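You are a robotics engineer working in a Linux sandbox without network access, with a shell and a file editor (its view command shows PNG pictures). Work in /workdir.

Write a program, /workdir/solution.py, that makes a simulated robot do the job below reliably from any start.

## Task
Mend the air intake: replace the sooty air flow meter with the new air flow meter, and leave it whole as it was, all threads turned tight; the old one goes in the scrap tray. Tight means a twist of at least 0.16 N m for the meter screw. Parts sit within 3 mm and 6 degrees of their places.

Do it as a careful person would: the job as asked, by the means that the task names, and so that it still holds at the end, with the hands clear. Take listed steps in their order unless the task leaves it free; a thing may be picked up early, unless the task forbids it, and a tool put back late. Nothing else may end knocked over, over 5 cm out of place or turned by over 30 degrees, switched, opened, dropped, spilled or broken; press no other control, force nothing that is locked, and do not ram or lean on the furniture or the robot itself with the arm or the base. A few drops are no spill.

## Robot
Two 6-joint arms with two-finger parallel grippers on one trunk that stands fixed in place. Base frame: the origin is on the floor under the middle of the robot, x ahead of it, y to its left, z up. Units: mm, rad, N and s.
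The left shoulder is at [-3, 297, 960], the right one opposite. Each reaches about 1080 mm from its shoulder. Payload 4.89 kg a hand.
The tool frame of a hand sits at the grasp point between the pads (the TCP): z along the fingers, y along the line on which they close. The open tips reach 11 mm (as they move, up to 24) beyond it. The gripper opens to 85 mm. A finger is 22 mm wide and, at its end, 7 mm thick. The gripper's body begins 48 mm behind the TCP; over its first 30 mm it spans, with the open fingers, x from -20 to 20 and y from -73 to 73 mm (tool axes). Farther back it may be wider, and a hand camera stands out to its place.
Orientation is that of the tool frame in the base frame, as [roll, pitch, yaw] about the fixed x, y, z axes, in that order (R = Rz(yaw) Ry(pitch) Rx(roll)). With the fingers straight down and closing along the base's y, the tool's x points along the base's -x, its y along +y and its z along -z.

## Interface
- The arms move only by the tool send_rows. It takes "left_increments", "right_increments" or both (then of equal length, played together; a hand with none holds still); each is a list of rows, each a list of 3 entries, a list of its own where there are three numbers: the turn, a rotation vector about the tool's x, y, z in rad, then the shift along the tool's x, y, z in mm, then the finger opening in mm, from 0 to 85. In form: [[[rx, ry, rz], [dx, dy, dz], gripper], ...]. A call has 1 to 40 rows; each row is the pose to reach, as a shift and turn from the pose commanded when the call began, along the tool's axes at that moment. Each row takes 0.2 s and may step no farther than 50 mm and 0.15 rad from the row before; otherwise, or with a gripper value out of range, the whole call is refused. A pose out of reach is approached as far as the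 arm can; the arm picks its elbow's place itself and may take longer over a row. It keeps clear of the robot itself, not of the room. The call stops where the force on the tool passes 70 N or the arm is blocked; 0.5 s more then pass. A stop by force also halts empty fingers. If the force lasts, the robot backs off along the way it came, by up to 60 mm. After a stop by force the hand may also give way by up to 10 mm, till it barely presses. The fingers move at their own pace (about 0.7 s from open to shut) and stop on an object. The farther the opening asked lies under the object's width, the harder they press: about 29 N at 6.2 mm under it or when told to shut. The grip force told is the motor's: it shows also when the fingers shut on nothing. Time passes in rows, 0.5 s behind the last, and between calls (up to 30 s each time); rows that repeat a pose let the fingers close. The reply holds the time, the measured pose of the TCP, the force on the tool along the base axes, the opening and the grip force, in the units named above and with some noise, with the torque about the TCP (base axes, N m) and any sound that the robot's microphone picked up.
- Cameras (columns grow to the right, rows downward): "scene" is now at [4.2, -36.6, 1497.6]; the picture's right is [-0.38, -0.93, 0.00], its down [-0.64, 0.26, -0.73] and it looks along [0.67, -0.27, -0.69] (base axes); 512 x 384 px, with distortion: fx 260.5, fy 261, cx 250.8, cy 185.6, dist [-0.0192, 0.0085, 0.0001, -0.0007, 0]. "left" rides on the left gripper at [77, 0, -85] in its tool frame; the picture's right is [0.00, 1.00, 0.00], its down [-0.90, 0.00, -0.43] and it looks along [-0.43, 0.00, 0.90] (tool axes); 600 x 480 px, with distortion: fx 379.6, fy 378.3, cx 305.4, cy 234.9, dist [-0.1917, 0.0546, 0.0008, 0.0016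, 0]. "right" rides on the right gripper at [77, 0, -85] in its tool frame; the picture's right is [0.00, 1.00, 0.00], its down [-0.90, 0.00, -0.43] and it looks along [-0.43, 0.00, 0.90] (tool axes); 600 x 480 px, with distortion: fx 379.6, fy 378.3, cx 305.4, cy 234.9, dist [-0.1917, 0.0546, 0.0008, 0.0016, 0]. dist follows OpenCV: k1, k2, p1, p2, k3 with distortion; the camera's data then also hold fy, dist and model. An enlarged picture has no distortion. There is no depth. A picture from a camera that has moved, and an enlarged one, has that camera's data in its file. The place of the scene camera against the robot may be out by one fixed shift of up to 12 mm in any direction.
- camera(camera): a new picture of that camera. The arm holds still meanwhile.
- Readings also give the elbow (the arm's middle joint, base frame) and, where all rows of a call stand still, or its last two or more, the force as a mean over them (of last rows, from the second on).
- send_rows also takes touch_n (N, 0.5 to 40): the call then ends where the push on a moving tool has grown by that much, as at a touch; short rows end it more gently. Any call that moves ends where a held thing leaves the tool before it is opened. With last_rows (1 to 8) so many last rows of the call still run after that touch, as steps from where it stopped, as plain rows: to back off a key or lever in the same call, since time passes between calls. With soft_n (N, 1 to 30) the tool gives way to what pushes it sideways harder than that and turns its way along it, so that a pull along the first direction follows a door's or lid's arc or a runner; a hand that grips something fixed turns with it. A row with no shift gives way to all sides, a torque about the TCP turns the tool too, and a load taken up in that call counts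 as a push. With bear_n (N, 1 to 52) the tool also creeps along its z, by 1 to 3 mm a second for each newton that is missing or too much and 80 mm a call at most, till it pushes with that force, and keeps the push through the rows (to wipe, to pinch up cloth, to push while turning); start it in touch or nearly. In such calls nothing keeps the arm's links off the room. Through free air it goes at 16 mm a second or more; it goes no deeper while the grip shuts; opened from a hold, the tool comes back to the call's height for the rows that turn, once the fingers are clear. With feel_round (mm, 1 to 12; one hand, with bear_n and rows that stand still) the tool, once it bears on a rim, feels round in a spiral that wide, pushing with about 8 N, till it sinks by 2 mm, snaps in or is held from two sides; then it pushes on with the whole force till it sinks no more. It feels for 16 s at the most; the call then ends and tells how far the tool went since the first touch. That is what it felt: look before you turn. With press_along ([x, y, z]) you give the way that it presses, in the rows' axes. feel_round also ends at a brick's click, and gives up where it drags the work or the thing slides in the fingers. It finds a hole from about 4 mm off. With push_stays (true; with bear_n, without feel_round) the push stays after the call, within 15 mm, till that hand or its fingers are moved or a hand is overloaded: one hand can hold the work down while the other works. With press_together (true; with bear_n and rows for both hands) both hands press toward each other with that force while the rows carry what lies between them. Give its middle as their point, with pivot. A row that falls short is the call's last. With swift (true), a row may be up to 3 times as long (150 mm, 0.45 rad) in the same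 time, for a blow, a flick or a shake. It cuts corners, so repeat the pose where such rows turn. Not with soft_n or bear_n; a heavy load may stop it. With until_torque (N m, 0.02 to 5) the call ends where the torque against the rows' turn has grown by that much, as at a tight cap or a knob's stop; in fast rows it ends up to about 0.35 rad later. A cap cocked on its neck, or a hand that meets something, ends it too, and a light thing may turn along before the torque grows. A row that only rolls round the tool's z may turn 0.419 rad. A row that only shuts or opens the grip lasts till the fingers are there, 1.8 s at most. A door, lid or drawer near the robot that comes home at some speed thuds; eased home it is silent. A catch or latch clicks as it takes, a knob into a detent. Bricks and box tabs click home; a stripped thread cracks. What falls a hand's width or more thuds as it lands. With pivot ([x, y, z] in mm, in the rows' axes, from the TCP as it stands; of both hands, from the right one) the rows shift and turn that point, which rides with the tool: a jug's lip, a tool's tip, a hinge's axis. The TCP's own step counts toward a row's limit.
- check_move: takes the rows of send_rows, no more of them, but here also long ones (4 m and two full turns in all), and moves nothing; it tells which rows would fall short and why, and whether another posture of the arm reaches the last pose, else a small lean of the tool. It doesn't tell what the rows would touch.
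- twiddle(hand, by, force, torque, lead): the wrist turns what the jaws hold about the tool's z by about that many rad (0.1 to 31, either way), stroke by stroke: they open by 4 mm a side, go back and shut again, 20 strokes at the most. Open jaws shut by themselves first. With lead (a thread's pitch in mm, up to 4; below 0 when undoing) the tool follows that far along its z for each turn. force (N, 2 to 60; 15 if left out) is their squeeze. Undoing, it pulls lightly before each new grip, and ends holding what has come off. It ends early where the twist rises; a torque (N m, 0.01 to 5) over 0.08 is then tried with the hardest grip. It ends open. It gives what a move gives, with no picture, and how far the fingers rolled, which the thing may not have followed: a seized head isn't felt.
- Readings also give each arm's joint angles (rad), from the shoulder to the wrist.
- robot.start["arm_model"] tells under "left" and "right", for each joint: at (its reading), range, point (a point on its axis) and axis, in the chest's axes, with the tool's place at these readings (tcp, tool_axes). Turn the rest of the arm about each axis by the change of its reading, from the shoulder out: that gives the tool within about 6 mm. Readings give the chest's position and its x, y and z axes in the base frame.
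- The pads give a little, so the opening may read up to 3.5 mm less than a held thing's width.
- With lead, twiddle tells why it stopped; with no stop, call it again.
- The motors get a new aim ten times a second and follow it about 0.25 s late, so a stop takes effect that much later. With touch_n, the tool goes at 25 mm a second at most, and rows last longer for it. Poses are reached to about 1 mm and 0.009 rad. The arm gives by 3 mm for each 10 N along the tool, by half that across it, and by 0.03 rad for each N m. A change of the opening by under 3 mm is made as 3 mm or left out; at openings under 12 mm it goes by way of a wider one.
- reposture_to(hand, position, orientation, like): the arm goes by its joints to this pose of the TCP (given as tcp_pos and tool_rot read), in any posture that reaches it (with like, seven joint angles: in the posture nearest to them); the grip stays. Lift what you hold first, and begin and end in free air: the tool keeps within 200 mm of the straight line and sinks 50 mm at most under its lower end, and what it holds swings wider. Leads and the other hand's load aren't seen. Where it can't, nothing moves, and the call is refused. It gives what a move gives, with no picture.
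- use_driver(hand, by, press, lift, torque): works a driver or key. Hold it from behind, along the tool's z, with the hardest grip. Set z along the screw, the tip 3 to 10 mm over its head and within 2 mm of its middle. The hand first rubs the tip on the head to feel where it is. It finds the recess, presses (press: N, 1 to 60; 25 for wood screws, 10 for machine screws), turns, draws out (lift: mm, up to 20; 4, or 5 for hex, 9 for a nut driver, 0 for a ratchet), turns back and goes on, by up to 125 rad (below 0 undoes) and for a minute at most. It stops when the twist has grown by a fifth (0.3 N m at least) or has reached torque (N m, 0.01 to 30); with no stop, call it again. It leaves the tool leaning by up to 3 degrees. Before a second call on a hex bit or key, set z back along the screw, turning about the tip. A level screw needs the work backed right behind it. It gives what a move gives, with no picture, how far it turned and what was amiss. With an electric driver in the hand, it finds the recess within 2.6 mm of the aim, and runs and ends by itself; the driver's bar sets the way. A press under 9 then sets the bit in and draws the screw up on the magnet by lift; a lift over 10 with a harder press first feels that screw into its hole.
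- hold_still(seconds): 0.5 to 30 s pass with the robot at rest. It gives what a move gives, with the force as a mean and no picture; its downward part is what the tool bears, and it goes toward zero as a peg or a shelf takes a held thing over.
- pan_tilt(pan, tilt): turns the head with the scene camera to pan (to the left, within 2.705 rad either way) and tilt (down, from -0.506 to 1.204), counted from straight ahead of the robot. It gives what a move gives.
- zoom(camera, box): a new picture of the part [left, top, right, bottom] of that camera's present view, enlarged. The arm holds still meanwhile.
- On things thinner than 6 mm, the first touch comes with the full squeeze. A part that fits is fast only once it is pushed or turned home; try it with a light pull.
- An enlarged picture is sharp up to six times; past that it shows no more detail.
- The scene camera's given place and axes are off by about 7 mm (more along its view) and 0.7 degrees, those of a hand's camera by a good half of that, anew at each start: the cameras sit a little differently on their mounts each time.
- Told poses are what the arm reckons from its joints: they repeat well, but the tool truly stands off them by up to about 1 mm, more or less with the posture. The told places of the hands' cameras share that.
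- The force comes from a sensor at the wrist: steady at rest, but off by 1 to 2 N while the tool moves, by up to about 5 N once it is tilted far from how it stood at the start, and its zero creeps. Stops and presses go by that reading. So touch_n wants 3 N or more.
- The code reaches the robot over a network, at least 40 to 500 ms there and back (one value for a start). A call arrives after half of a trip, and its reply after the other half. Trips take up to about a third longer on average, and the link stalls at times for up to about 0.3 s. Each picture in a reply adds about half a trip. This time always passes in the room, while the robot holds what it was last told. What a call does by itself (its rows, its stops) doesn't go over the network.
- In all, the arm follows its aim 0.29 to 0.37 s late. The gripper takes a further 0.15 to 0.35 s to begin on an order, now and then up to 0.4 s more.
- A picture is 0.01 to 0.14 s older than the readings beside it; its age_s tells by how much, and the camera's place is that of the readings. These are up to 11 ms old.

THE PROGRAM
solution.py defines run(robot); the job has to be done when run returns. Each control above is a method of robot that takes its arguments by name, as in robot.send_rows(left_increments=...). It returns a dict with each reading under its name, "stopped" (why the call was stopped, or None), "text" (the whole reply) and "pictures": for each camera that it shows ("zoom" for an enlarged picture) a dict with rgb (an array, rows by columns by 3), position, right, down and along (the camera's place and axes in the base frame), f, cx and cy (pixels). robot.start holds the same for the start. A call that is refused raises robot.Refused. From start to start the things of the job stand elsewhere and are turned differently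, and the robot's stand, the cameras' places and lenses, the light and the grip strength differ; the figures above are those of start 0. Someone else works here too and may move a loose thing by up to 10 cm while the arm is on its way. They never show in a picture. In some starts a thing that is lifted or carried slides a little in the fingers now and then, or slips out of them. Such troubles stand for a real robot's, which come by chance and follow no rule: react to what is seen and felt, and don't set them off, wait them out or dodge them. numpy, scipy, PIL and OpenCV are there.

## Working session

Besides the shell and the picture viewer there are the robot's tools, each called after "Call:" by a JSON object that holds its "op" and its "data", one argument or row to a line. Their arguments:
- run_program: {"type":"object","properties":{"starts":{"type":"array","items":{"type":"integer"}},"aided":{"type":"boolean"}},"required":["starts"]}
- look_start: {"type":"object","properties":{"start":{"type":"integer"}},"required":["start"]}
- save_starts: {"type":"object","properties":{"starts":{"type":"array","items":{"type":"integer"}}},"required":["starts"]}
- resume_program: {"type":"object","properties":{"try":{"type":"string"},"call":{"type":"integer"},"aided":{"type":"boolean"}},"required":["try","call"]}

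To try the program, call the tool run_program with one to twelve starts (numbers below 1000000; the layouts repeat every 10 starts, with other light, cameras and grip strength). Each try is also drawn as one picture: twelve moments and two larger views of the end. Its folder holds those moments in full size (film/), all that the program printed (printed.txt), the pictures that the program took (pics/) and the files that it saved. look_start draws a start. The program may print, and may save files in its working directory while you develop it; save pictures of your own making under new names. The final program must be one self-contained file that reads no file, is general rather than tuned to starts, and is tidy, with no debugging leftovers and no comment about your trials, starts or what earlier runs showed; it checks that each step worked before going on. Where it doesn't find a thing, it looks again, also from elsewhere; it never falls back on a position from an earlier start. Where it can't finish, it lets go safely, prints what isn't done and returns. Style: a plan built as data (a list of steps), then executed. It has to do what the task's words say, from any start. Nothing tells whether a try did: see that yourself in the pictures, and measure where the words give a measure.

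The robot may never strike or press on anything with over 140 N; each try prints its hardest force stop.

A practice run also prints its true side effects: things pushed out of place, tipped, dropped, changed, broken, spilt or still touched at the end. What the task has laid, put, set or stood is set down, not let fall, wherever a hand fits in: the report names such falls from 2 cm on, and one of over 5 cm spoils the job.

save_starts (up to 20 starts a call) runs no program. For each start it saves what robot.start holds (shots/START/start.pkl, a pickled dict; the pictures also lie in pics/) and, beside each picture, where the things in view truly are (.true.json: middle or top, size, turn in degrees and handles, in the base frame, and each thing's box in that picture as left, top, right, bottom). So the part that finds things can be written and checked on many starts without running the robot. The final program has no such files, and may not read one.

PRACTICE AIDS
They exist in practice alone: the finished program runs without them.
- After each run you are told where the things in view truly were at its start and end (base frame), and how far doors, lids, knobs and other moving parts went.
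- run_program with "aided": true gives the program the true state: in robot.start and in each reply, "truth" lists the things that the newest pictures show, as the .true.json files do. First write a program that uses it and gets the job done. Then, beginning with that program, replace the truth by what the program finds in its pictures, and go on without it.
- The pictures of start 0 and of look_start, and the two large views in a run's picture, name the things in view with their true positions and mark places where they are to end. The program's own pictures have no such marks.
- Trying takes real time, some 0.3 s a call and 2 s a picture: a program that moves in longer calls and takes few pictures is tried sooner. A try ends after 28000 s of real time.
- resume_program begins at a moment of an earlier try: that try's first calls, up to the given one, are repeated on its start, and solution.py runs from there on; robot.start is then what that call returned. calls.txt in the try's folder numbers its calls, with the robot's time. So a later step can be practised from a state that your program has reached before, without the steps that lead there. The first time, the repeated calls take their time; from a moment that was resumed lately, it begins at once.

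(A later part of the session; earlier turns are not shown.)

```bash
cd /workdir/dev; cat p50_sight.py
```

```text
# ---------------------------------------------------------------- finding things

def find_screw(view, guess, reach):
    """The middle of the bright ring on a screw's head, on the level of the guess, or None."""
    image = np.exp(brightness(view) - 5.0)
    grid, scores = round_scores(view, image, guess, reach, (2.9, 3.65), (4.8, 6.0))
    best = np.unravel_index(scores.argmax(), scores.shape)
    if scores[best] < 0.15:
        return None
    centre, radius, share = trace_circle(view, image, grid[best], SCREW_RING, 0.7, ridge=True)
    return centre if share > 0.6 and abs(radius - SCREW_RING) < 0.25 else None


class Sight:
    """Finds things with the head's and the right hand's cameras and notes them in the room."""

    def __init__(self, robot, room, arm):
        self.robot, self.room, self.arm = robot, room, arm
        self.head, self.eye = Eye(robot, "scene"), Eye(robot, "right", arm)
        self.gaze = np.array(robot.start["head pan, tilt"], float)
        self.glance = (0.0, 0.0)
        self.overview = self.bare = None
        self.lost = {}

    @property
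    def level(self):
        return self.room["bench"].p[2]

    def parking(self, arm):
        """A place for an arm out of the way, before its shoulder."""
        shift = [330.0, -130.0, 100.0] if arm.side == "left" else [400.0, -120.0, 120.0]
        return Pose(at_height(arm.base, arm.chain.points[1][2]) + shift, facing(yaw_of(shift)))

    def park(self, arm):
        self.room.travel(arm, self.parking(arm))

    def overviews(self):
        """Pictures of the bench from the head, which looks about for as long as more are wanted."""
        self.park(self.arm)
        for glance in ((0.0, 0.0), (0.5, 0.1), (-0.4, 0.1), (0.0, -0.25)):
            if glance != self.glance:
                self.glance = glance
                self.robot.pan_tilt(pan=float(self.gaze[0] + glance[0]), tilt=float(min(self.gaze[1] + glance[1], 1.2)))
            wide = self.head.picture()
            yield self.head.look(wide.p + 1000.0 * wide.R[:, 2], 520.0)

    def look_round(self, target, half, distance, pitch, count, upright=False, skip=()):
        """Enlarged pictures of a place from several sides."""
        views = []
        for tool in self.room.stances(self.arm, target, distance, math.radians(pitch), count, upright, skip):
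            self.room.travel(self.arm, tool)
            views.append(self.eye.look(target, half))
        if len(views) < min(count, 2):
            raise Trouble(f"the hand's camera gets no view of {np.round(target)}")
        return views

    def ignored(self, view, name):
        """Where in a view other dark things, the hand's own fingers and their load are."""
        dark = [solid for other, solid in self.room.things.items()
                if other != name and other in ("intake", "new meter", "old meter", "driver", "left arm")]
        parts = view.hand + view.load + ([] if name == "driver" else [part for solid in dark for part in solid.parts])
        size = 2 * round(1.5 * view.focal[0] / 250.0) + 1
        return cv2.dilate(paint(view, parts), np.ones((size, size), np.uint8))

    def blocks(self, name):
        """What a thing can neither enter nor be seen through."""
        names = ("bench", "stand", "rack", "tray", "left arm") if name != "driver" else ("bench", "intake", "left arm")
        return [self.room.things[other] for other in names if other in self.room and other != name]

    # ---- things that stand on the bench

    def spot(self, view, name, near=None, within=900.0, sized=False):
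        """A rough pose of a standing thing from one picture, or None."""
        kind, shade = KINDS[name], brightness(view)

        def fits(pose):
            if np.linalg.norm(flat(pose.p - (self.arm.base if near is None else near))) > within:
                return False
            if name != "stand":
                return name != "rack" or np.linalg.norm(pose.p - self.room["stand"].p) > 60.0
            wood, holes = (view.sample(shade, pose(points)[None]) for points in (STAND_HOLES * [1, 0, 1], STAND_HOLES))
            return (wood - holes).max() > 0.4

        level = None if sized else self.level + kind.height
        return spot(view, kind.feature(view), kind.levels, kind.seen, level, kind.period, fits,
                    convex=name not in ("intake", "rack"), least=0.7 if name in ("stand", "leaflet") else 0.55)

    def map_bench(self, view):
        """Note all that a picture from the head shows."""
        for name in ("intake", "leaflet", "tray", "driver", "rack"):
            near = self.room["driver"].p if name == "rack" and "driver" in self.room else self.room["stand"].p
            pose = self.spot(view, name, near, 60.0 if name == "rack" else 900.0)
            if pose:
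                self.room.put(name, pose)
        places = level_grid(self.room["stand"].p, 700.0, 10.0)
        free = view.shows(places)
        for solid in self.room.others("bench"):
            free &= ~solid.hides(view.p, places)
        close = free & (np.linalg.norm(places - self.room["stand"].p, axis=-1) < 220.0)
        for feature, tolerance in ((warmth, 0.09), (brightness, 0.4)):
            values = view.sample(feature(view), places)
            free &= np.abs(values - np.median(values[close])) < tolerance
        labels = ndimage.label(ndimage.binary_opening(free))[0]
        bare = labels == 1 + np.bincount(labels[close])[1:].argmax()
        self.bare = np.c_[places[bare], 10.0 * ndimage.distance_transform_edt(bare)[bare] - 5.0]

    def over_bench(self, place):
        edges = ConvexHull(self.bare[:, :2]).equations
        return (edges @ [place[0], place[1], 1.0]).max() < 30.0

    def free_spots(self, radius, near):
        """Bare places on the bench, some way apart, the nearest to a point first."""
        places = self.bare[self.bare[:, 3] > radius, :3]
        for solid in self.room.others("bench", "left arm"):
            places = places[solid.distance(places + 10.0 * UP) > radius]
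        spots = []
        while len(places) and len(spots) < 40:
            spots.append(places[np.linalg.norm(flat(near)[:2] - places[:, :2], axis=1).argmin()])
            places = places[np.linalg.norm(places - spots[-1], axis=1) > 25.0]
        return spots

    def survey(self):
        """Find the meter stand, whose size tells the bench's height, and the things round it."""
        for view in self.overviews():
            stand = self.spot(view, "stand", within=1200.0, sized=True)
            if stand:
                stand = fit_outline([view], warmth, STAND, stand, [0, 0, 0.1, 40, 40, 40], [6, 4, 3], 0.03)[0]
                self.room.put("bench", Pose(stand.p), BENCH)
                self.room.put("stand", stand)
                self.overview = view
                return self.map_bench(view)
        raise Trouble("the meter stand is not to be seen")

    def calibrate(self):
        """Learn how the hand's camera sits on its mount, and the bench's height, from the stand's holes."""
        target = self.room["stand"]([0, 0, STAND_TOP])
        for tool in self.room.stances(self.arm, target, 330.0, math.radians(20), 2):
            self.room.travel(self.arm, tool)
            view = self.eye.picture()
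            stand = self.spot(view, "stand", target, 250.0, sized=True)
            if stand:
                break
        else:
            self.survey()
            raise Trouble("the meter stand is not where it was")
        stand = fit_outline([view], warmth, STAND, stand, [0, 0, 0.1, 20, 20, 20], [4, 3, 2], 0.03)[0]
        self.room.put("bench", Pose(stand.p), BENCH)
        self.room.put("stand", stand)
        marks, sightings = stand(STAND_HOLES), []
        for distance, pitch, count in ((225.0, 42, 2), (185.0, 14, 4)):
            for view in self.look_round(marks.mean(axis=0), 68.0, distance, pitch, count, upright=pitch < 20):
                holes = [find_hole(view, mark, STAND_HOLE, 18.0) for mark in marks]
                sightings += [(view, k, view.project(hole)) for k, hole in enumerate(holes) if hole is not None]
        if len(sightings) < 6:
            raise Trouble("the stand's holes are not to be seen")
        mount, marks, misses = fit_mount(sightings, marks, np.linalg.norm(STAND_HOLES[1] - STAND_HOLES[0]))
        if misses.max() > 0.8:
            raise Trouble("the views of the stand do not agree")
        self.eye.mount = mount
        stand = Pose(marks.mean(axis=0) - STAND_TOP * UP, rz(yaw_of(marks[1] - marks[0]) - math.pi / 2))
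        self.room.put("bench", Pose(stand.p), BENCH)
        self.room.put("stand", stand)
        seen = self.spot(self.overview, "stand", stand.p, 40.0)
        if seen:
            self.head.mount[3:] += self.overview.told_R.T @ (stand.p - seen.p)
            self.overview.remount(self.head.mount)
        self.map_bench(self.overview)

    def rough_places(self, name):
        """Where a standing thing may be: where it last was, then where the head sees it."""
        if name in self.room:
            yield self.room[name]
        for view in self.overviews():
            pose = self.spot(view, name, self.room["stand"].p)
            if pose:
                self.room.put(name, pose)
                yield pose

    def fit_standing(self, view, name, pose):
        kind = KINDS[name]
        return fit_outline([view], kind.feature, kind.seen, pose, [0, 0, 0.1, 5, 5, 0], [4, 2, 1.5], 0.03,
                           ignored=[self.ignored(view, name)])

    def find_standing(self, name):
        """Find the stand, the rack or the tray from close by."""
        top = np.vstack(KINDS[name].parts)[:, 2].max()
        for rough in self.rough_places(name):
            for tool in self.room.stances(self.arm, rough([0, 0, top]), 270.0, math.radians(20), 2, skip=(name,)):
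                self.room.travel(self.arm, tool)
                view = self.eye.look(rough([0, 0, top / 2]), 135.0)
                pose = self.spot(view, name, rough.p, 200.0)
                if not pose:
                    view = self.eye.picture()
                    pose = self.spot(view, name, rough.p, 200.0)
                pose, share = self.fit_standing(view, name, pose) if pose else (None, 0.0)
                if share > 0.3:
                    if name == "rack":
                        hole = find_hole(self.eye.look(pose(top * UP), 25.0), pose(top * UP), RACK_HOLE, 8.0)
                        pose = pose if hole is None else Pose(hole - top * UP, pose.R)
                    self.room.put(name, pose)
                    return pose
        raise Trouble(f"the {name} is not to be seen")

    def still_stands(self, name):
        """Whether a picture from where the hand is shows a standing thing at its noted pose."""
        seen, share = self.fit_standing(self.eye.picture(), name, self.room[name])
        return share > 0.45 and np.linalg.norm(seen.p - self.room[name].p) < 3.0

    def tray_holds_meter(self):
        """Whether something of a meter's size hides the tray's floor, and nothing lies over its rim."""
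        tray = self.find_standing("tray")
        view = self.eye.look(tray(12.0 * UP), 100.0)
        inside = level_grid(12.0 * UP, 60.0, 1.0)[15:-15]
        rim = np.vstack([np.linspace(a, b, 60) for a, b in itertools.pairwise(
            np.array([[1, 1, 1], [-1, 1, 1], [-1, -1, 1], [1, -1, 1], [1, 1, 1]]) * [66.0, 51.0, 24.0])])[None]
        inside, rim = (view.sample(redness(view), tray(points)) for points in (inside, rim))
        dull = 0.5 * np.median(inside)
        return np.sum(inside < dull) > 700 and ndimage.uniform_filter1d((rim[0] < dull) * 1.0, 8).max() < 0.9

    # ---- screws and the seat

    def see_screw(self, meter, k, reach=3.0):
        """The head of the screw in an ear of a meter, or None. Its ring shines only to some sides."""
        guess, rays = meter(EARS[k] + 12.5 * UP), []
        for pitch, count in ((12, 2), (8, 4)):
            for tool in self.room.stances(self.arm, guess, 175.0, math.radians(pitch), count, True, ("new meter", "old meter")):
                self.room.travel(self.arm, tool)
                view = self.eye.look(guess, 18.0 + reach)
                point = find_screw(view, guess, reach)
                if point is None:
                    continue
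                for other, pixel in rays:
                    head, miss = meet([(other, pixel), (view, view.project(point))])
                    if miss < 0.6 and np.linalg.norm(view.p - other.p) > 28.0 and abs(head[2] - guess[2]) < 12.0:
                        return head
                rays.append((view, view.project(point)))
        return None

    def find_seat(self):
        """Find the old meter in the intake by its two screws and its brown connector; returns the screws' heads."""
        for rough in self.rough_places("intake"):
            self.room.put("old meter", rough)
            heads = [self.see_screw(rough, k, 20.0) for k in range(2)]
            if any(head is None for head in heads):
                continue
            if abs(np.linalg.norm(heads[1] - heads[0]) - np.linalg.norm(EARS[1] - EARS[0])) > 1.2:
                continue
            view, seats = self.eye.look(np.mean(heads, axis=0), 45.0), []
            for a, b in (heads, heads[::-1]):
                axes = rz(yaw_of(b - a) - yaw_of(EARS[1] - EARS[0]))
                seat = Pose(at_height((a + b) / 2 - axes @ EARS.mean(axis=0), self.level + SEAT), axes)
                seats.append((view.sample(warmth(view), seat(level_grid([0, 21, 13.6], 4.0, 1.0))).mean(), seat, [a, b]))
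            _, seat, heads = max(seats, key=lambda s: s[0])
            self.room.put("intake", seat)
            self.room.put("old meter", seat)
            return heads
        raise Trouble("the old meter's screws are not to be seen")

    # ---- things that may lie any way

    def fit(self, views, name, pose, stiff=(0.3, 0.3, 0.3, 8, 8, 8), reaches=(5, 4, 3, 2, 1.5, 1), axes=np.eye(3)):
        feature, least = EDGES[name]
        return fit_outline(views, feature, KINDS[name].seen, pose, stiff, reaches, least, self.blocks(name),
                           [self.ignored(view, name) for view in views], axes)

    def variants(self, name, pose):
        """A pose and those that look much like it."""
        if name == "driver":
            ends = (Pose(np.zeros(3)), Pose([0, 0, 188.0], turn([math.pi, 0, 0])))
            return [pose @ end @ Pose(np.zeros(3), rz(a)) for end in ends for a in np.radians([0, 20, 40])]
        return [pose @ Pose(np.zeros(3), rz(a)) for a in np.radians([0, 180])]

    def blobs_like(self, view, name):
        """Places at which a view shows a patch of about the colour and size of a thing, the likeliest first."""
        kind, found = KINDS[name], []
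        image = kind.feature(view)
        known = self.ignored(view, name) | paint(view, self.room.things["leaflet"].parts if "leaflet" in self.room else [])
        for contour in blobs(np.where(known > 0, np.percentile(image, 20), image), kind.levels, 12, image.size / 6):
            place = view.on_level(contour[:, 0].mean(axis=0), self.level + 25.0)
            area = cv2.contourArea(contour) / view.scale(place) ** 2
            if 420.0 < area < 3600.0 and np.linalg.norm(flat(place - self.arm.base)) < 1150.0 and self.over_bench(place):
                patch = cv2.drawContours(np.zeros(image.shape, np.uint8), [contour], 0, 1, -1)
                band = cv2.dilate(patch, np.ones((7, 7), np.uint8)) > patch
                contrast = np.median(image[patch > 0]) - np.median(image[band])
                found.append((min(contrast, 0.7) - 0.4 * abs(math.log(area / 1500.0)), place))
        places = []
        for worth, place in sorted(found, key=lambda f: -f[0]):
            if worth > 0.15 and all(np.linalg.norm(place - other) > 30.0 for other in places):
                places.append(place)
        return places

    def loose_places(self, name):
        """Where a loose thing may be: where it last was, then wherever a camera sees its like."""
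        middle = np.vstack(KINDS[name].seen).mean(axis=0)
        if name in self.room:
            yield self.room[name](middle)
        last = self.room[name] if name in self.room else self.lost.get(name)
        for centre in ([at_height(last(middle), self.level)] if last else []) + [self.room["stand"].p]:
            for tool in self.room.stances(self.arm, centre + 60.0 * UP, 330.0, math.radians(12), 2, skip=(name,)):
                self.room.travel(self.arm, tool)
                yield from self.blobs_like(self.eye.picture(), name)[:2]
        for view in self.overviews():
            yield from self.blobs_like(view, name)[:3]

    def find_near(self, name):
        """Measure a thing that should be close to its noted pose, or else search for it."""
        if name not in self.room:
            return self.find_loose(name)
        noted, middle = self.room[name], np.vstack(KINDS[name].seen).mean(axis=0)
        if name == "driver":
            views = self.look_round(noted(middle), 55.0, 200.0, 50, 2, skip=(name,))
        else:
            views = self.look_round(noted(8.0 * UP), 46.0, 180.0, 16, 2, upright=True, skip=(name,))
        pose, share = self.fit(views, name, noted, (0.05, 0.05, 0.1, 3, 3, 3), (5, 3, 2, 1.5, 1, 0.6))
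        if share < 0.55:
            if name == "new meter" and self.in_stand(noted):
                self.find_standing("stand")
            pose = self.find_loose(name)
            if not self.in_stand(pose):
                return pose
            views = self.look_round(pose(8.0 * UP), 46.0, 180.0, 16, 2, upright=True, skip=(name,))
        if name != "driver" and self.in_stand(pose):
            upright = Pose(at_height(pose(8.0 * UP), self.level + STAND_TOP), rz(pose.yaw))
            pose = self.fit(views, name, upright, (0, 0, 0.1, 3, 3, 0), (1.5, 1, 0.6))[0]
        self.room.put(name, pose)
        return pose

    def in_stand(self, meter):
        return meter.tilt < 0.08 and np.linalg.norm(self.room["stand"](STAND_HOLES) - meter.p, axis=1).min() < 3.5

    def find_loose(self, name):
        """Find a meter or the driver, however it lies."""
        kind, tried = KINDS[name], []
        middle = np.vstack(kind.seen).mean(axis=0)
        for place in self.loose_places(name):
            if sum(np.linalg.norm(place - other) < 25.0 for other in tried) > 1:
                continue
            tried.append(place)
            try:
                views = self.look_round(place, 68.0, 235.0, 50 if name == "driver" else 27, 3, skip=(name, "bench"))
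            except Trouble:
                continue
            guesses = search_poses(views, kind.feature, kind.seen, place, self.blocks(name),
                                   [self.ignored(view, name) for view in views])
            guesses = [pose for guess in guesses[:1 if name == "driver" else 3] for pose in self.variants(name, guess)]
            if name != "driver":
                guesses += [Pose(hole, rz(yaw)) for hole in self.room["stand"](STAND_HOLES)
                            if np.linalg.norm(flat(hole - place)) < 30.0 for yaw in np.radians(np.arange(0, 360, 30))]
            fits = [self.fit(views, name, pose) for pose in guesses]
            fits = [fit for fit in fits if fit[0](np.vstack(kind.parts))[:, 2].min() > self.level - 4.0]
            pose, share = max(fits + [(None, 0.0)], key=lambda fit: fit[1])
            if share > 0.5 and np.linalg.norm(pose(middle) - place) < 45.0:
                if name == "driver" and name in self.room:
                    turned = yaw_of(pose.R.T @ self.room[name].R[:, 0])
                    pose = pose @ Pose(np.zeros(3), rz(turned - wrap(turned, math.pi / 3)))
                self.room.put(name, pose)
                return pose
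        raise Trouble(f"the {name} is not to be found")

    def still_there(self, name):
        """Whether a picture from where the hand is shows the thing at its noted pose."""
        pose = self.room[name]
        middle = np.vstack(KINDS[name].seen).mean(axis=0)
        view = self.eye.look(pose(middle), 50.0)
        seen, share = self.fit([view], name, pose, (0.02, 0.02, 0.02, 2, 2, 0.5), (3, 2, 1))
        return share > 0.35 and np.linalg.norm(seen(middle) - pose(middle)) < 2.5

    def inspect_meter(self):
        """Measure how a meter sits in the fingers; returns whether it has slid between the pads."""
        tool, load = self.arm.tool, self.arm.load
        noted = tool @ load.in_hand
        view = self.eye.look(noted(-10.0 * UP), 58.0)
        fingers = [cv2.dilate(paint(view, view.hand), np.ones((11, 11), np.uint8))]
        feature, least = EDGES[load.name]

        def fit(pose, stiff, reaches):
            return fit_outline([view], feature, METER, pose, stiff, reaches, least, ignored=fingers, axes=tool.R)

        slides = [tool @ Pose([0, 0, z], turn([0, angle, 0])) @ load.in_hand for z in (0, 6) for angle in (0, -0.2, 0.2)]
        seen, share = max((fit(pose, [0, 0.15, 0, 5, 0.5, 5], (6, 4, 3, 2, 1, 0.6)) for pose in slides), key=lambda f: f[1])
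        slid = share > max(0.45, fit(noted, [0, 0.004, 0, 0.2, 0.2, 0.2], (1, 0.6))[1] + 0.12)
        if slid:
            load.in_hand = tool.inverse() @ seen
        return slid

    def inspect_driver(self):
        """Measure how the driver sits in the fingers: roughly by its handle, then by the end of its shank."""
        tool, load = self.arm.tool, self.arm.load
        pose = tool @ load.in_hand
        view = self.eye.look(pose(90.0 * UP), 45.0)
        pose, share = fit_outline([view], greenness, HANDLE, pose, [0.01, 0.15, 0.01, 5, 0.5, 5], (8, 5, 3, 2, 1, 0.6), 0.05,
                                  axes=tool.R)
        if share < 0.5:
            raise Trouble("the driver is not to be seen in the fingers")
        view = self.eye.look(pose(8.0 * UP), 14.0)
        handle = cv2.dilate(paint(view, [pose(part) for part in HANDLE]), np.ones((21, 21), np.uint8))
        fine, share = fit_outline([view], darkness, SHANK, pose, [0, 0, 0, 2, 2, 0], (2.5, 1.5, 0.8, 0.4), 0.04,
                                  ignored=[handle], axes=tool.R)
        load.in_hand = tool.inverse() @ (fine if share > 0.4 else pose)
        return load.in_hand, share
```

```bash
cd /workdir/dev; cat p60_job.py p90_plan.py
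```

```text
# ---------------------------------------------------------------- the job

def lean_of(tool):
    return math.acos(min(1.0, -tool.R[2, 2]))


def spun(pose, count):
    """A pose turned about the upright through its origin in so many even steps."""
    return [Pose(pose.p, rz(2 * math.pi * k / count) @ pose.R) for k in range(count)]


class Job:
    """The steps of the job. Each looks at how things stand, so it can be begun again after a trouble."""

    def __init__(self, robot):
        self.room = Room()
        self.left, self.right = Arm(robot, "left"), Arm(robot, "right")
        self.sight = Sight(robot, self.room, self.right)
        self.depot = self.left_post = self.driver_yaw = None
        self.heads = [None, None]

    # ---- taking and letting go

    def fits_hand(self, tool, opening, name, least=2.0):
        """The least gap on the way in along the fingers, and out upwards; None if it is too small."""
        poses = [tool, tool.backed(20.0), tool.backed(55.0), tool.moved(25.0 * UP), tool.moved(65.0 * UP)]
        gap = self.room.hand_gap(tool, opening - 12.0, (name,))
        for pose in poses:
            if gap > least:
                gap = min(gap, self.room.clearance(self.right, pose, opening, (name,), loaded=False))
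        return gap if gap > least else None

    def awkward(self, tool):
        """A cost for leaning fingers, and a small one for a far reach and a camera on the far side."""
        wrist = flat(tool.backed(240.0).p - self.right.base)
        return lean_of(tool) ** 2 + max(0.0, np.linalg.norm(wrist) - 600.0) / 2000.0 + 0.02 * (tool.R[:, 0] @ unit(wrist))

    def best_place(self, name, in_hand, width, targets, steepest=1.3):
        """Of some poses for a held thing, the one that the hand reaches best, with its cost."""
        best = (math.inf, None)
        tools = [(target, target @ in_hand.inverse()) for target in targets]
        for cost, target, tool in sorted(((self.awkward(tool), target, tool) for target, tool in tools
                                          if lean_of(tool) < steepest), key=lambda t: t[0]):
            if cost + 0.15 > best[0]:
                break
            gap = self.fits_hand(tool, width + 14.0, name)
            if gap is not None and cost + 1.5 / gap < best[0]:
                best = (cost + 1.5 / gap, target)
        return best

    def choose_grasp(self, name, pose, *wishes, steepest=1.3):
        """The grasp on a thing at a pose that serves best to bring it to another. A wish is some
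        grasps and some such poses; the first wish that can be met counts."""
        for grasps, targets in wishes:
            best = (math.inf, None)
            for cost, grasp in sorted(((grasp.cost + self.awkward(pose @ grasp.tool), grasp) for grasp in grasps
                                       if lean_of(pose @ grasp.tool) < 1.0), key=lambda option: option[0]):
                gap = self.fits_hand(pose @ grasp.tool, grasp.width + 14.0, name) if cost < best[0] else None
                if gap is not None and cost + 1.5 / gap < best[0]:
                    cost += 1.5 / gap + self.best_place(name, grasp.tool.inverse(), grasp.width, targets, steepest)[0]
                    best = (cost, grasp) if cost < best[0] else best
            if best[1]:
                return best[1]
        raise Cramped(f"the hand cannot get at the {name}")

    def nudge(self, name):
        """Push a lying thing along the bench with shut fingers, to where it has more room."""
        arm, room, thing = self.right, self.room, self.room.things[name]
        points = thing.pose(skin(KINDS[name].seen, 7.0))
        middle, finger = at_height(points.mean(axis=0), self.sight.level + 5.0), np.vstack(hand_balls(0.0)[:2])[:, :3]

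        def gap(shift):
            return room.gap(np.c_[points + shift, np.zeros(len(points))], (name, "bench"))

        ways = [way for way in map(heading, np.radians(np.arange(0, 360, 15)))
                if min(gap(s * way) for s in (8, 20, 32, 45)) > min(gap(0.0), 0.0) - 1.5
                and self.sight.over_bench(middle + 130.0 * way)]
        ways.sort(key=lambda way: -min(gap(45.0 * way), 40.0) - 15.0 * way @ unit(flat(arm.base - middle)))
        for way, lean, swing in itertools.product(ways, (0.0, 0.35, 0.7), np.radians([0, 30, -30, 60, -60, 90, -90])):
            axes = facing(yaw_of(middle - arm.base) + swing, lean)
            start = Pose(middle + 11.0 * math.sin(lean) * UP, axes).backed(finger_reach(0.0))
            while min(thing.distance(start(finger) + z * UP).min() for z in (0.0, 10.0, 20.0)) < 4.0:
                start = start.moved(-2.0 * way)
            path = [start.moved(s * way + z * UP) for s in (0.0, 25.0, 50.0) for z in (0.0, 30.0, 70.0)]
            if all(room.clearance(arm, tool, 0.0, (name,)) > 2.0 for tool in path):
                room.travel(arm, path[2], 0.0)
                if arm.feel(start, 6.0, 5.0) < 2.0:
                    arm.feel(path[-3], 8.0, 4.0)
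                    room.put(name, thing.pose.moved(flat(arm.tool.p - start.p)))
                    arm.go(arm.aim.moved(-3.0 * way))
                arm.go(arm.aim.moved(70.0 * UP), step=15.0)
                arm.grip(50.0)
                return
        raise Trouble(f"the hand can neither take nor push the {name}")

    def take(self, name, grasp):
        """Close the right hand on a thing."""
        arm, tool = self.right, self.room[name] @ grasp.tool
        self.room.travel(arm, tool.backed(55.0), grasp.width + 14.0)
        if not self.seated(name) and not self.sight.still_there(name):
            raise Trouble(f"the {name} is no longer where it was")
        if arm.feel(tool, 6.0, 5.0) > 2.0:
            raise Trouble(f"the fingers met something on the way to the {name}")
        miss = (tool.inverse() @ arm.tool).p
        width = arm.grip(0.0)
        if not grasp.width - 4.0 < width < grasp.width + 4.0:
            arm.grip(grasp.width + 14.0)
            raise Trouble(f"the fingers closed to {width} mm, not on the {name}")
        arm.load = Load(name, KINDS[name].parts, grasp.tool.inverse().moved(-miss * [1, 0, 1]), width)
        self.room.remove(name)

    def lift(self, height, force=15.0):
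        if self.right.feel(self.right.aim.moved(height * UP), force, 5.0) > 3.0:
            raise Trouble(f"the {self.right.load.name} does not come free")

    def tool_for(self, pose):
        """The tool pose that brings the right hand's load to a pose."""
        return pose @ self.right.load.in_hand.inverse()

    def place_for_load(self, targets, steepest=1.3):
        load = self.right.load
        return self.best_place(load.name, load.in_hand, load.width, targets, steepest)[1]

    def let_go(self, back=55.0):
        arm = self.right
        load, arm.load = arm.load, None
        self.room.put(load.name, arm.tool @ load.in_hand, load.parts)
        arm.grip(load.width + 14.0)
        arm.go(arm.aim.backed(back), step=12.0)

    def bring_over(self, name, places, height):
        """Bring the load that high over the best of some places on a standing thing, which may
        have been moved. Returns the place, or None if the hand reaches none as it holds the load."""
        for fresh in (False, True):
            place = self.place_for_load(places())
            if place is None:
                return None
            self.room.travel(self.right, self.tool_for(place.moved(height * UP)))
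            if fresh or self.sight.still_stands(name):
                return place
            self.sight.find_standing(name)

    def inspect_load(self):
        """Measure how the driver or a meter sits in the fingers, against the bare bench."""
        arm, load = self.right, self.right.load
        stand, is_driver = self.room["stand"].p, load.name == "driver"
        for spot in self.sight.free_spots(45.0 if is_driver else 70.0, (self.depot.p + stand) / 2 if self.depot else stand)[:20]:
            for swing in np.radians([0, 45, -45, 90, -90, 135, -135, 180]):
                axes = rz(swing) @ arm.aim.R
                ray, height = axes @ (load.in_hand.p - CAMERA_AT), 45.0 if is_driver else 90.0
                tool = Pose(at_height(spot + ray * height / min(ray[2], -60.0), spot[2] + height) - axes @ load.in_hand.p, axes)
                if self.room.clearance(arm, tool) > 20.0:
                    self.room.travel(arm, tool)
                    return self.sight.inspect_driver() if is_driver else self.sight.inspect_meter()
        raise Trouble(f"there is no bare place over which to look at the {load.name}")

    def lower(self, place, early=12.0):
        """Lower the load till it rests, about at a pose, and let it go."""
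        arm = self.right
        if arm.feel(self.tool_for(place.moved(-8.0 * UP)), 5.0, 2.5) > 8.0 + early:
            raise Trouble(f"the {arm.load.name} met something on its way down")
        if not arm.stopped and arm.force[2] < 2.0:
            raise Trouble(f"there is nothing under the {arm.load.name}")
        self.let_go()

    def recover(self):
        """After a trouble: let things settle, and get the right hand out of any narrow place."""
        arm = self.right
        arm.rest(1.5)
        if not arm.load and 0.0 == arm.opening < arm.width - 1.0:
            arm.grip(min(85.0, arm.width + 14.0))
        if self.room.clearance(arm, arm.tool, q=arm.q) < 15.0:
            arm.feel(arm.aim.moved(50.0 * UP) if arm.load else arm.aim.backed(45.0), 25.0, 5.0)

    def set_down(self):
        """Set whatever the right hand holds, but for the driver, down on bare bench."""
        arm = self.right
        if arm.load and arm.load.name != "driver":
            for spot in self.sight.free_spots(70.0, arm.tool.p)[:1]:
                self.room.travel(arm, Pose(spot + 130.0 * UP, facing(yaw_of(spot - arm.base))))
            self.release(arm)

    def release(self, arm):
        """Lower a hand till it touches, and open it."""
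        arm.feel(Pose(at_height(arm.aim.p, self.sight.level), arm.aim.R), 5.0, 5.0)
        arm.load = None
        arm.grip(50.0)
        arm.feel(arm.aim.moved(100.0 * UP), 20.0, 5.0)

    def clear_hands(self):
        for arm in (self.right, self.left):
            if arm.load:
                self.release(arm)
        self.sight.park(self.right)
        self.park_left()

    # ---- the first look

    def survey(self):
        self.park_left()
        self.sight.survey()

    def calibrate(self):
        self.sight.calibrate()

    def find_seat(self):
        self.heads = self.sight.find_seat()

    # ---- the meters

    def stand_places(self):
        return [pose for hole in self.room["stand"](STAND_HOLES) for pose in spun(Pose(hole), 24)]

    def seated(self, name):
        return name in self.room and np.linalg.norm(self.room[name].p - self.room["intake"].p) < 3.0

    def stand_new_meter(self):
        """Stand the new meter upright in a hole of the meter stand."""
        arm, name = self.right, "new meter"
        for _ in range(4):
            if arm.load:
                self.inspect_load()
            else:
                if self.sight.in_stand(self.sight.find_near(name)):
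                    return
                self.take_meter(name, HEAD_GRASPS, self.stand_places())
                self.lift(65.0)
            place = self.bring_over("stand", self.stand_places, PROBE + 16.0)
            if place:
                self.lower(place, 4.0)
            else:
                self.lay_handier()
        raise Trouble("the new meter does not stand in the stand")

    def handy_places(self):
        """Sets of poses for a meter in the open, those first from which it is best stood upright."""
        base, stand = self.right.base, self.room["stand"].p
        spots = self.sight.free_spots(80.0, stand + 200.0 * unit(flat(base - stand)))[:12:4]
        for rests, facing_base in ((RESTS[:1], 0.3), (RESTS[:3], 0.3), (RESTS, -1.0)):
            yield [pose for spot in spots for pose in lying_meters(spot, rests)
                   if pose.R[:, 2] @ unit(flat(base - spot)) > facing_base]

    def take_meter(self, name, grasps, targets):
        """Take a meter so that it can be brought to one of some poses, or else into the open."""
        handy = [(METER_GRASPS, places) for places in self.handy_places()]
        try:
            self.take(name, self.choose_grasp(name, self.room[name], (grasps, targets), *handy))
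        except Cramped:
            if not self.seated(name):
                self.nudge(name)
            raise

    def lay_handier(self):
        """Lay the held meter down in the open, to take it anew."""
        for places in self.handy_places():
            place = self.place_for_load(places)
            if place:
                self.room.travel(self.right, self.tool_for(place.moved(35.0 * UP)))
                return self.lower(place)
        raise Trouble("there is no room to lay the meter down")

    def tray_places(self):
        return lying_meters(self.room["tray"](TRAY_FLOOR * UP))

    def scrap_old_meter(self):
        """Pull the old meter out and lay it in the scrap tray."""
        arm, name = self.right, "old meter"
        for _ in range(4):
            if not arm.load:
                if self.sight.tray_holds_meter() and not self.seated(name):
                    return
                if not self.seated(name):
                    self.sight.find_near(name)
                self.take_meter(name, HEAD_GRASPS if self.seated(name) else METER_GRASPS, self.tray_places())
                self.lift(65.0, 30.0)
            place = self.bring_over("tray", self.tray_places, 40.0)
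            if place:
                self.lower(place)
            else:
                self.lay_handier()
        raise Trouble("the old meter does not lie in the tray")

    def fit_new_meter(self):
        """Take the new meter, with the screws in its ears, from the stand and push it home in the intake."""
        arm, name, seat = self.right, "new meter", self.room["intake"]
        if not self.seated(name):
            if arm.load:
                self.inspect_load()
            else:
                self.stand_new_meter()
                upright = [grasp for grasp in HEAD_GRASPS if grasp.width > 35.0 and lean_of(grasp.tool) < 0.1]
                self.take(name, self.choose_grasp(name, self.room[name], (upright, [seat])))
                self.lift(65.0)
            self.room.travel(arm, self.tool_for(seat.moved((PROBE + 14.0) * UP)))
            if arm.feel(self.tool_for(seat.moved((PROBE - 8.0) * UP)), 6.0, 2.0) > 2.0:
                raise Trouble("the new meter does not go into the intake")
            arm.feel(self.tool_for(seat.moved(-9.0 * UP)), 24.0, 2.0)
            if (arm.tool @ arm.load.in_hand).p[2] > seat.p[2] + 2.0:
                raise Trouble("the new meter does not go home")
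            self.let_go()
            self.room.put(name, seat)
        self.heads = [self.sight.see_screw(seat, k) for k in range(2)]
        if any(head is None for head in self.heads):
            raise Trouble("a screw is missing from the new meter")


# ---------------------------------------------------------------- the plan

ATTEMPTS = 6
PLAN = [
    ("look over the bench", Job.survey),
    ("calibrate the hand's camera", Job.calibrate),
    ("find the old meter in the intake", Job.find_seat),
    ("stand the new meter in the meter stand", Job.stand_new_meter),
    ("choose where to pass the driver", Job.choose_depot),
    ("bring the left hand there", Job.ready_left),
    ("fetch the driver", Job.fetch_driver),
    ("undo the first screw", Job.undo_screw, 0),
    ("undo the second screw", Job.undo_screw, 1),
    ("move the first screw to the new meter", Job.move_screw, 0),
    ("move the second screw to the new meter", Job.move_screw, 1),
    ("lay the old meter in the scrap tray", Job.scrap_old_meter),
    ("push the new meter home", Job.fit_new_meter),
    ("drive the first screw tight", Job.drive_screw, 0),
    ("drive the second screw tight", Job.drive_screw, 1),
    ("stand the driver in its rack", Job.return_driver),
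    ("take the hands clear", Job.clear_hands),
]
GIVE_UP = [("set down what is held", Job.set_down)] + PLAN[-2:]


def carry_out(job, title, step, *arguments):
    """Do one step, again after a trouble; returns whether it worked."""
    for attempt in range(ATTEMPTS):
        try:
            if attempt:
                job.recover()
            step(job, *arguments)
            return True
        except Exception as trouble:
            print(f"{title}: {trouble}")
            if isinstance(trouble, Slipped):
                job.room.remove(trouble.name)
                job.sight.lost[trouble.name] = trouble.pose
    return False


def run(robot):
    job = Job(robot)
    for number, step in enumerate(PLAN):
        if not carry_out(job, *step):
            tidied = [step for step in GIVE_UP if carry_out(job, *step)]
            print("Not done: " + "; ".join(step[0] for step in PLAN[number:] if step not in tidied) + ".")
            return
    print("Done.")
```

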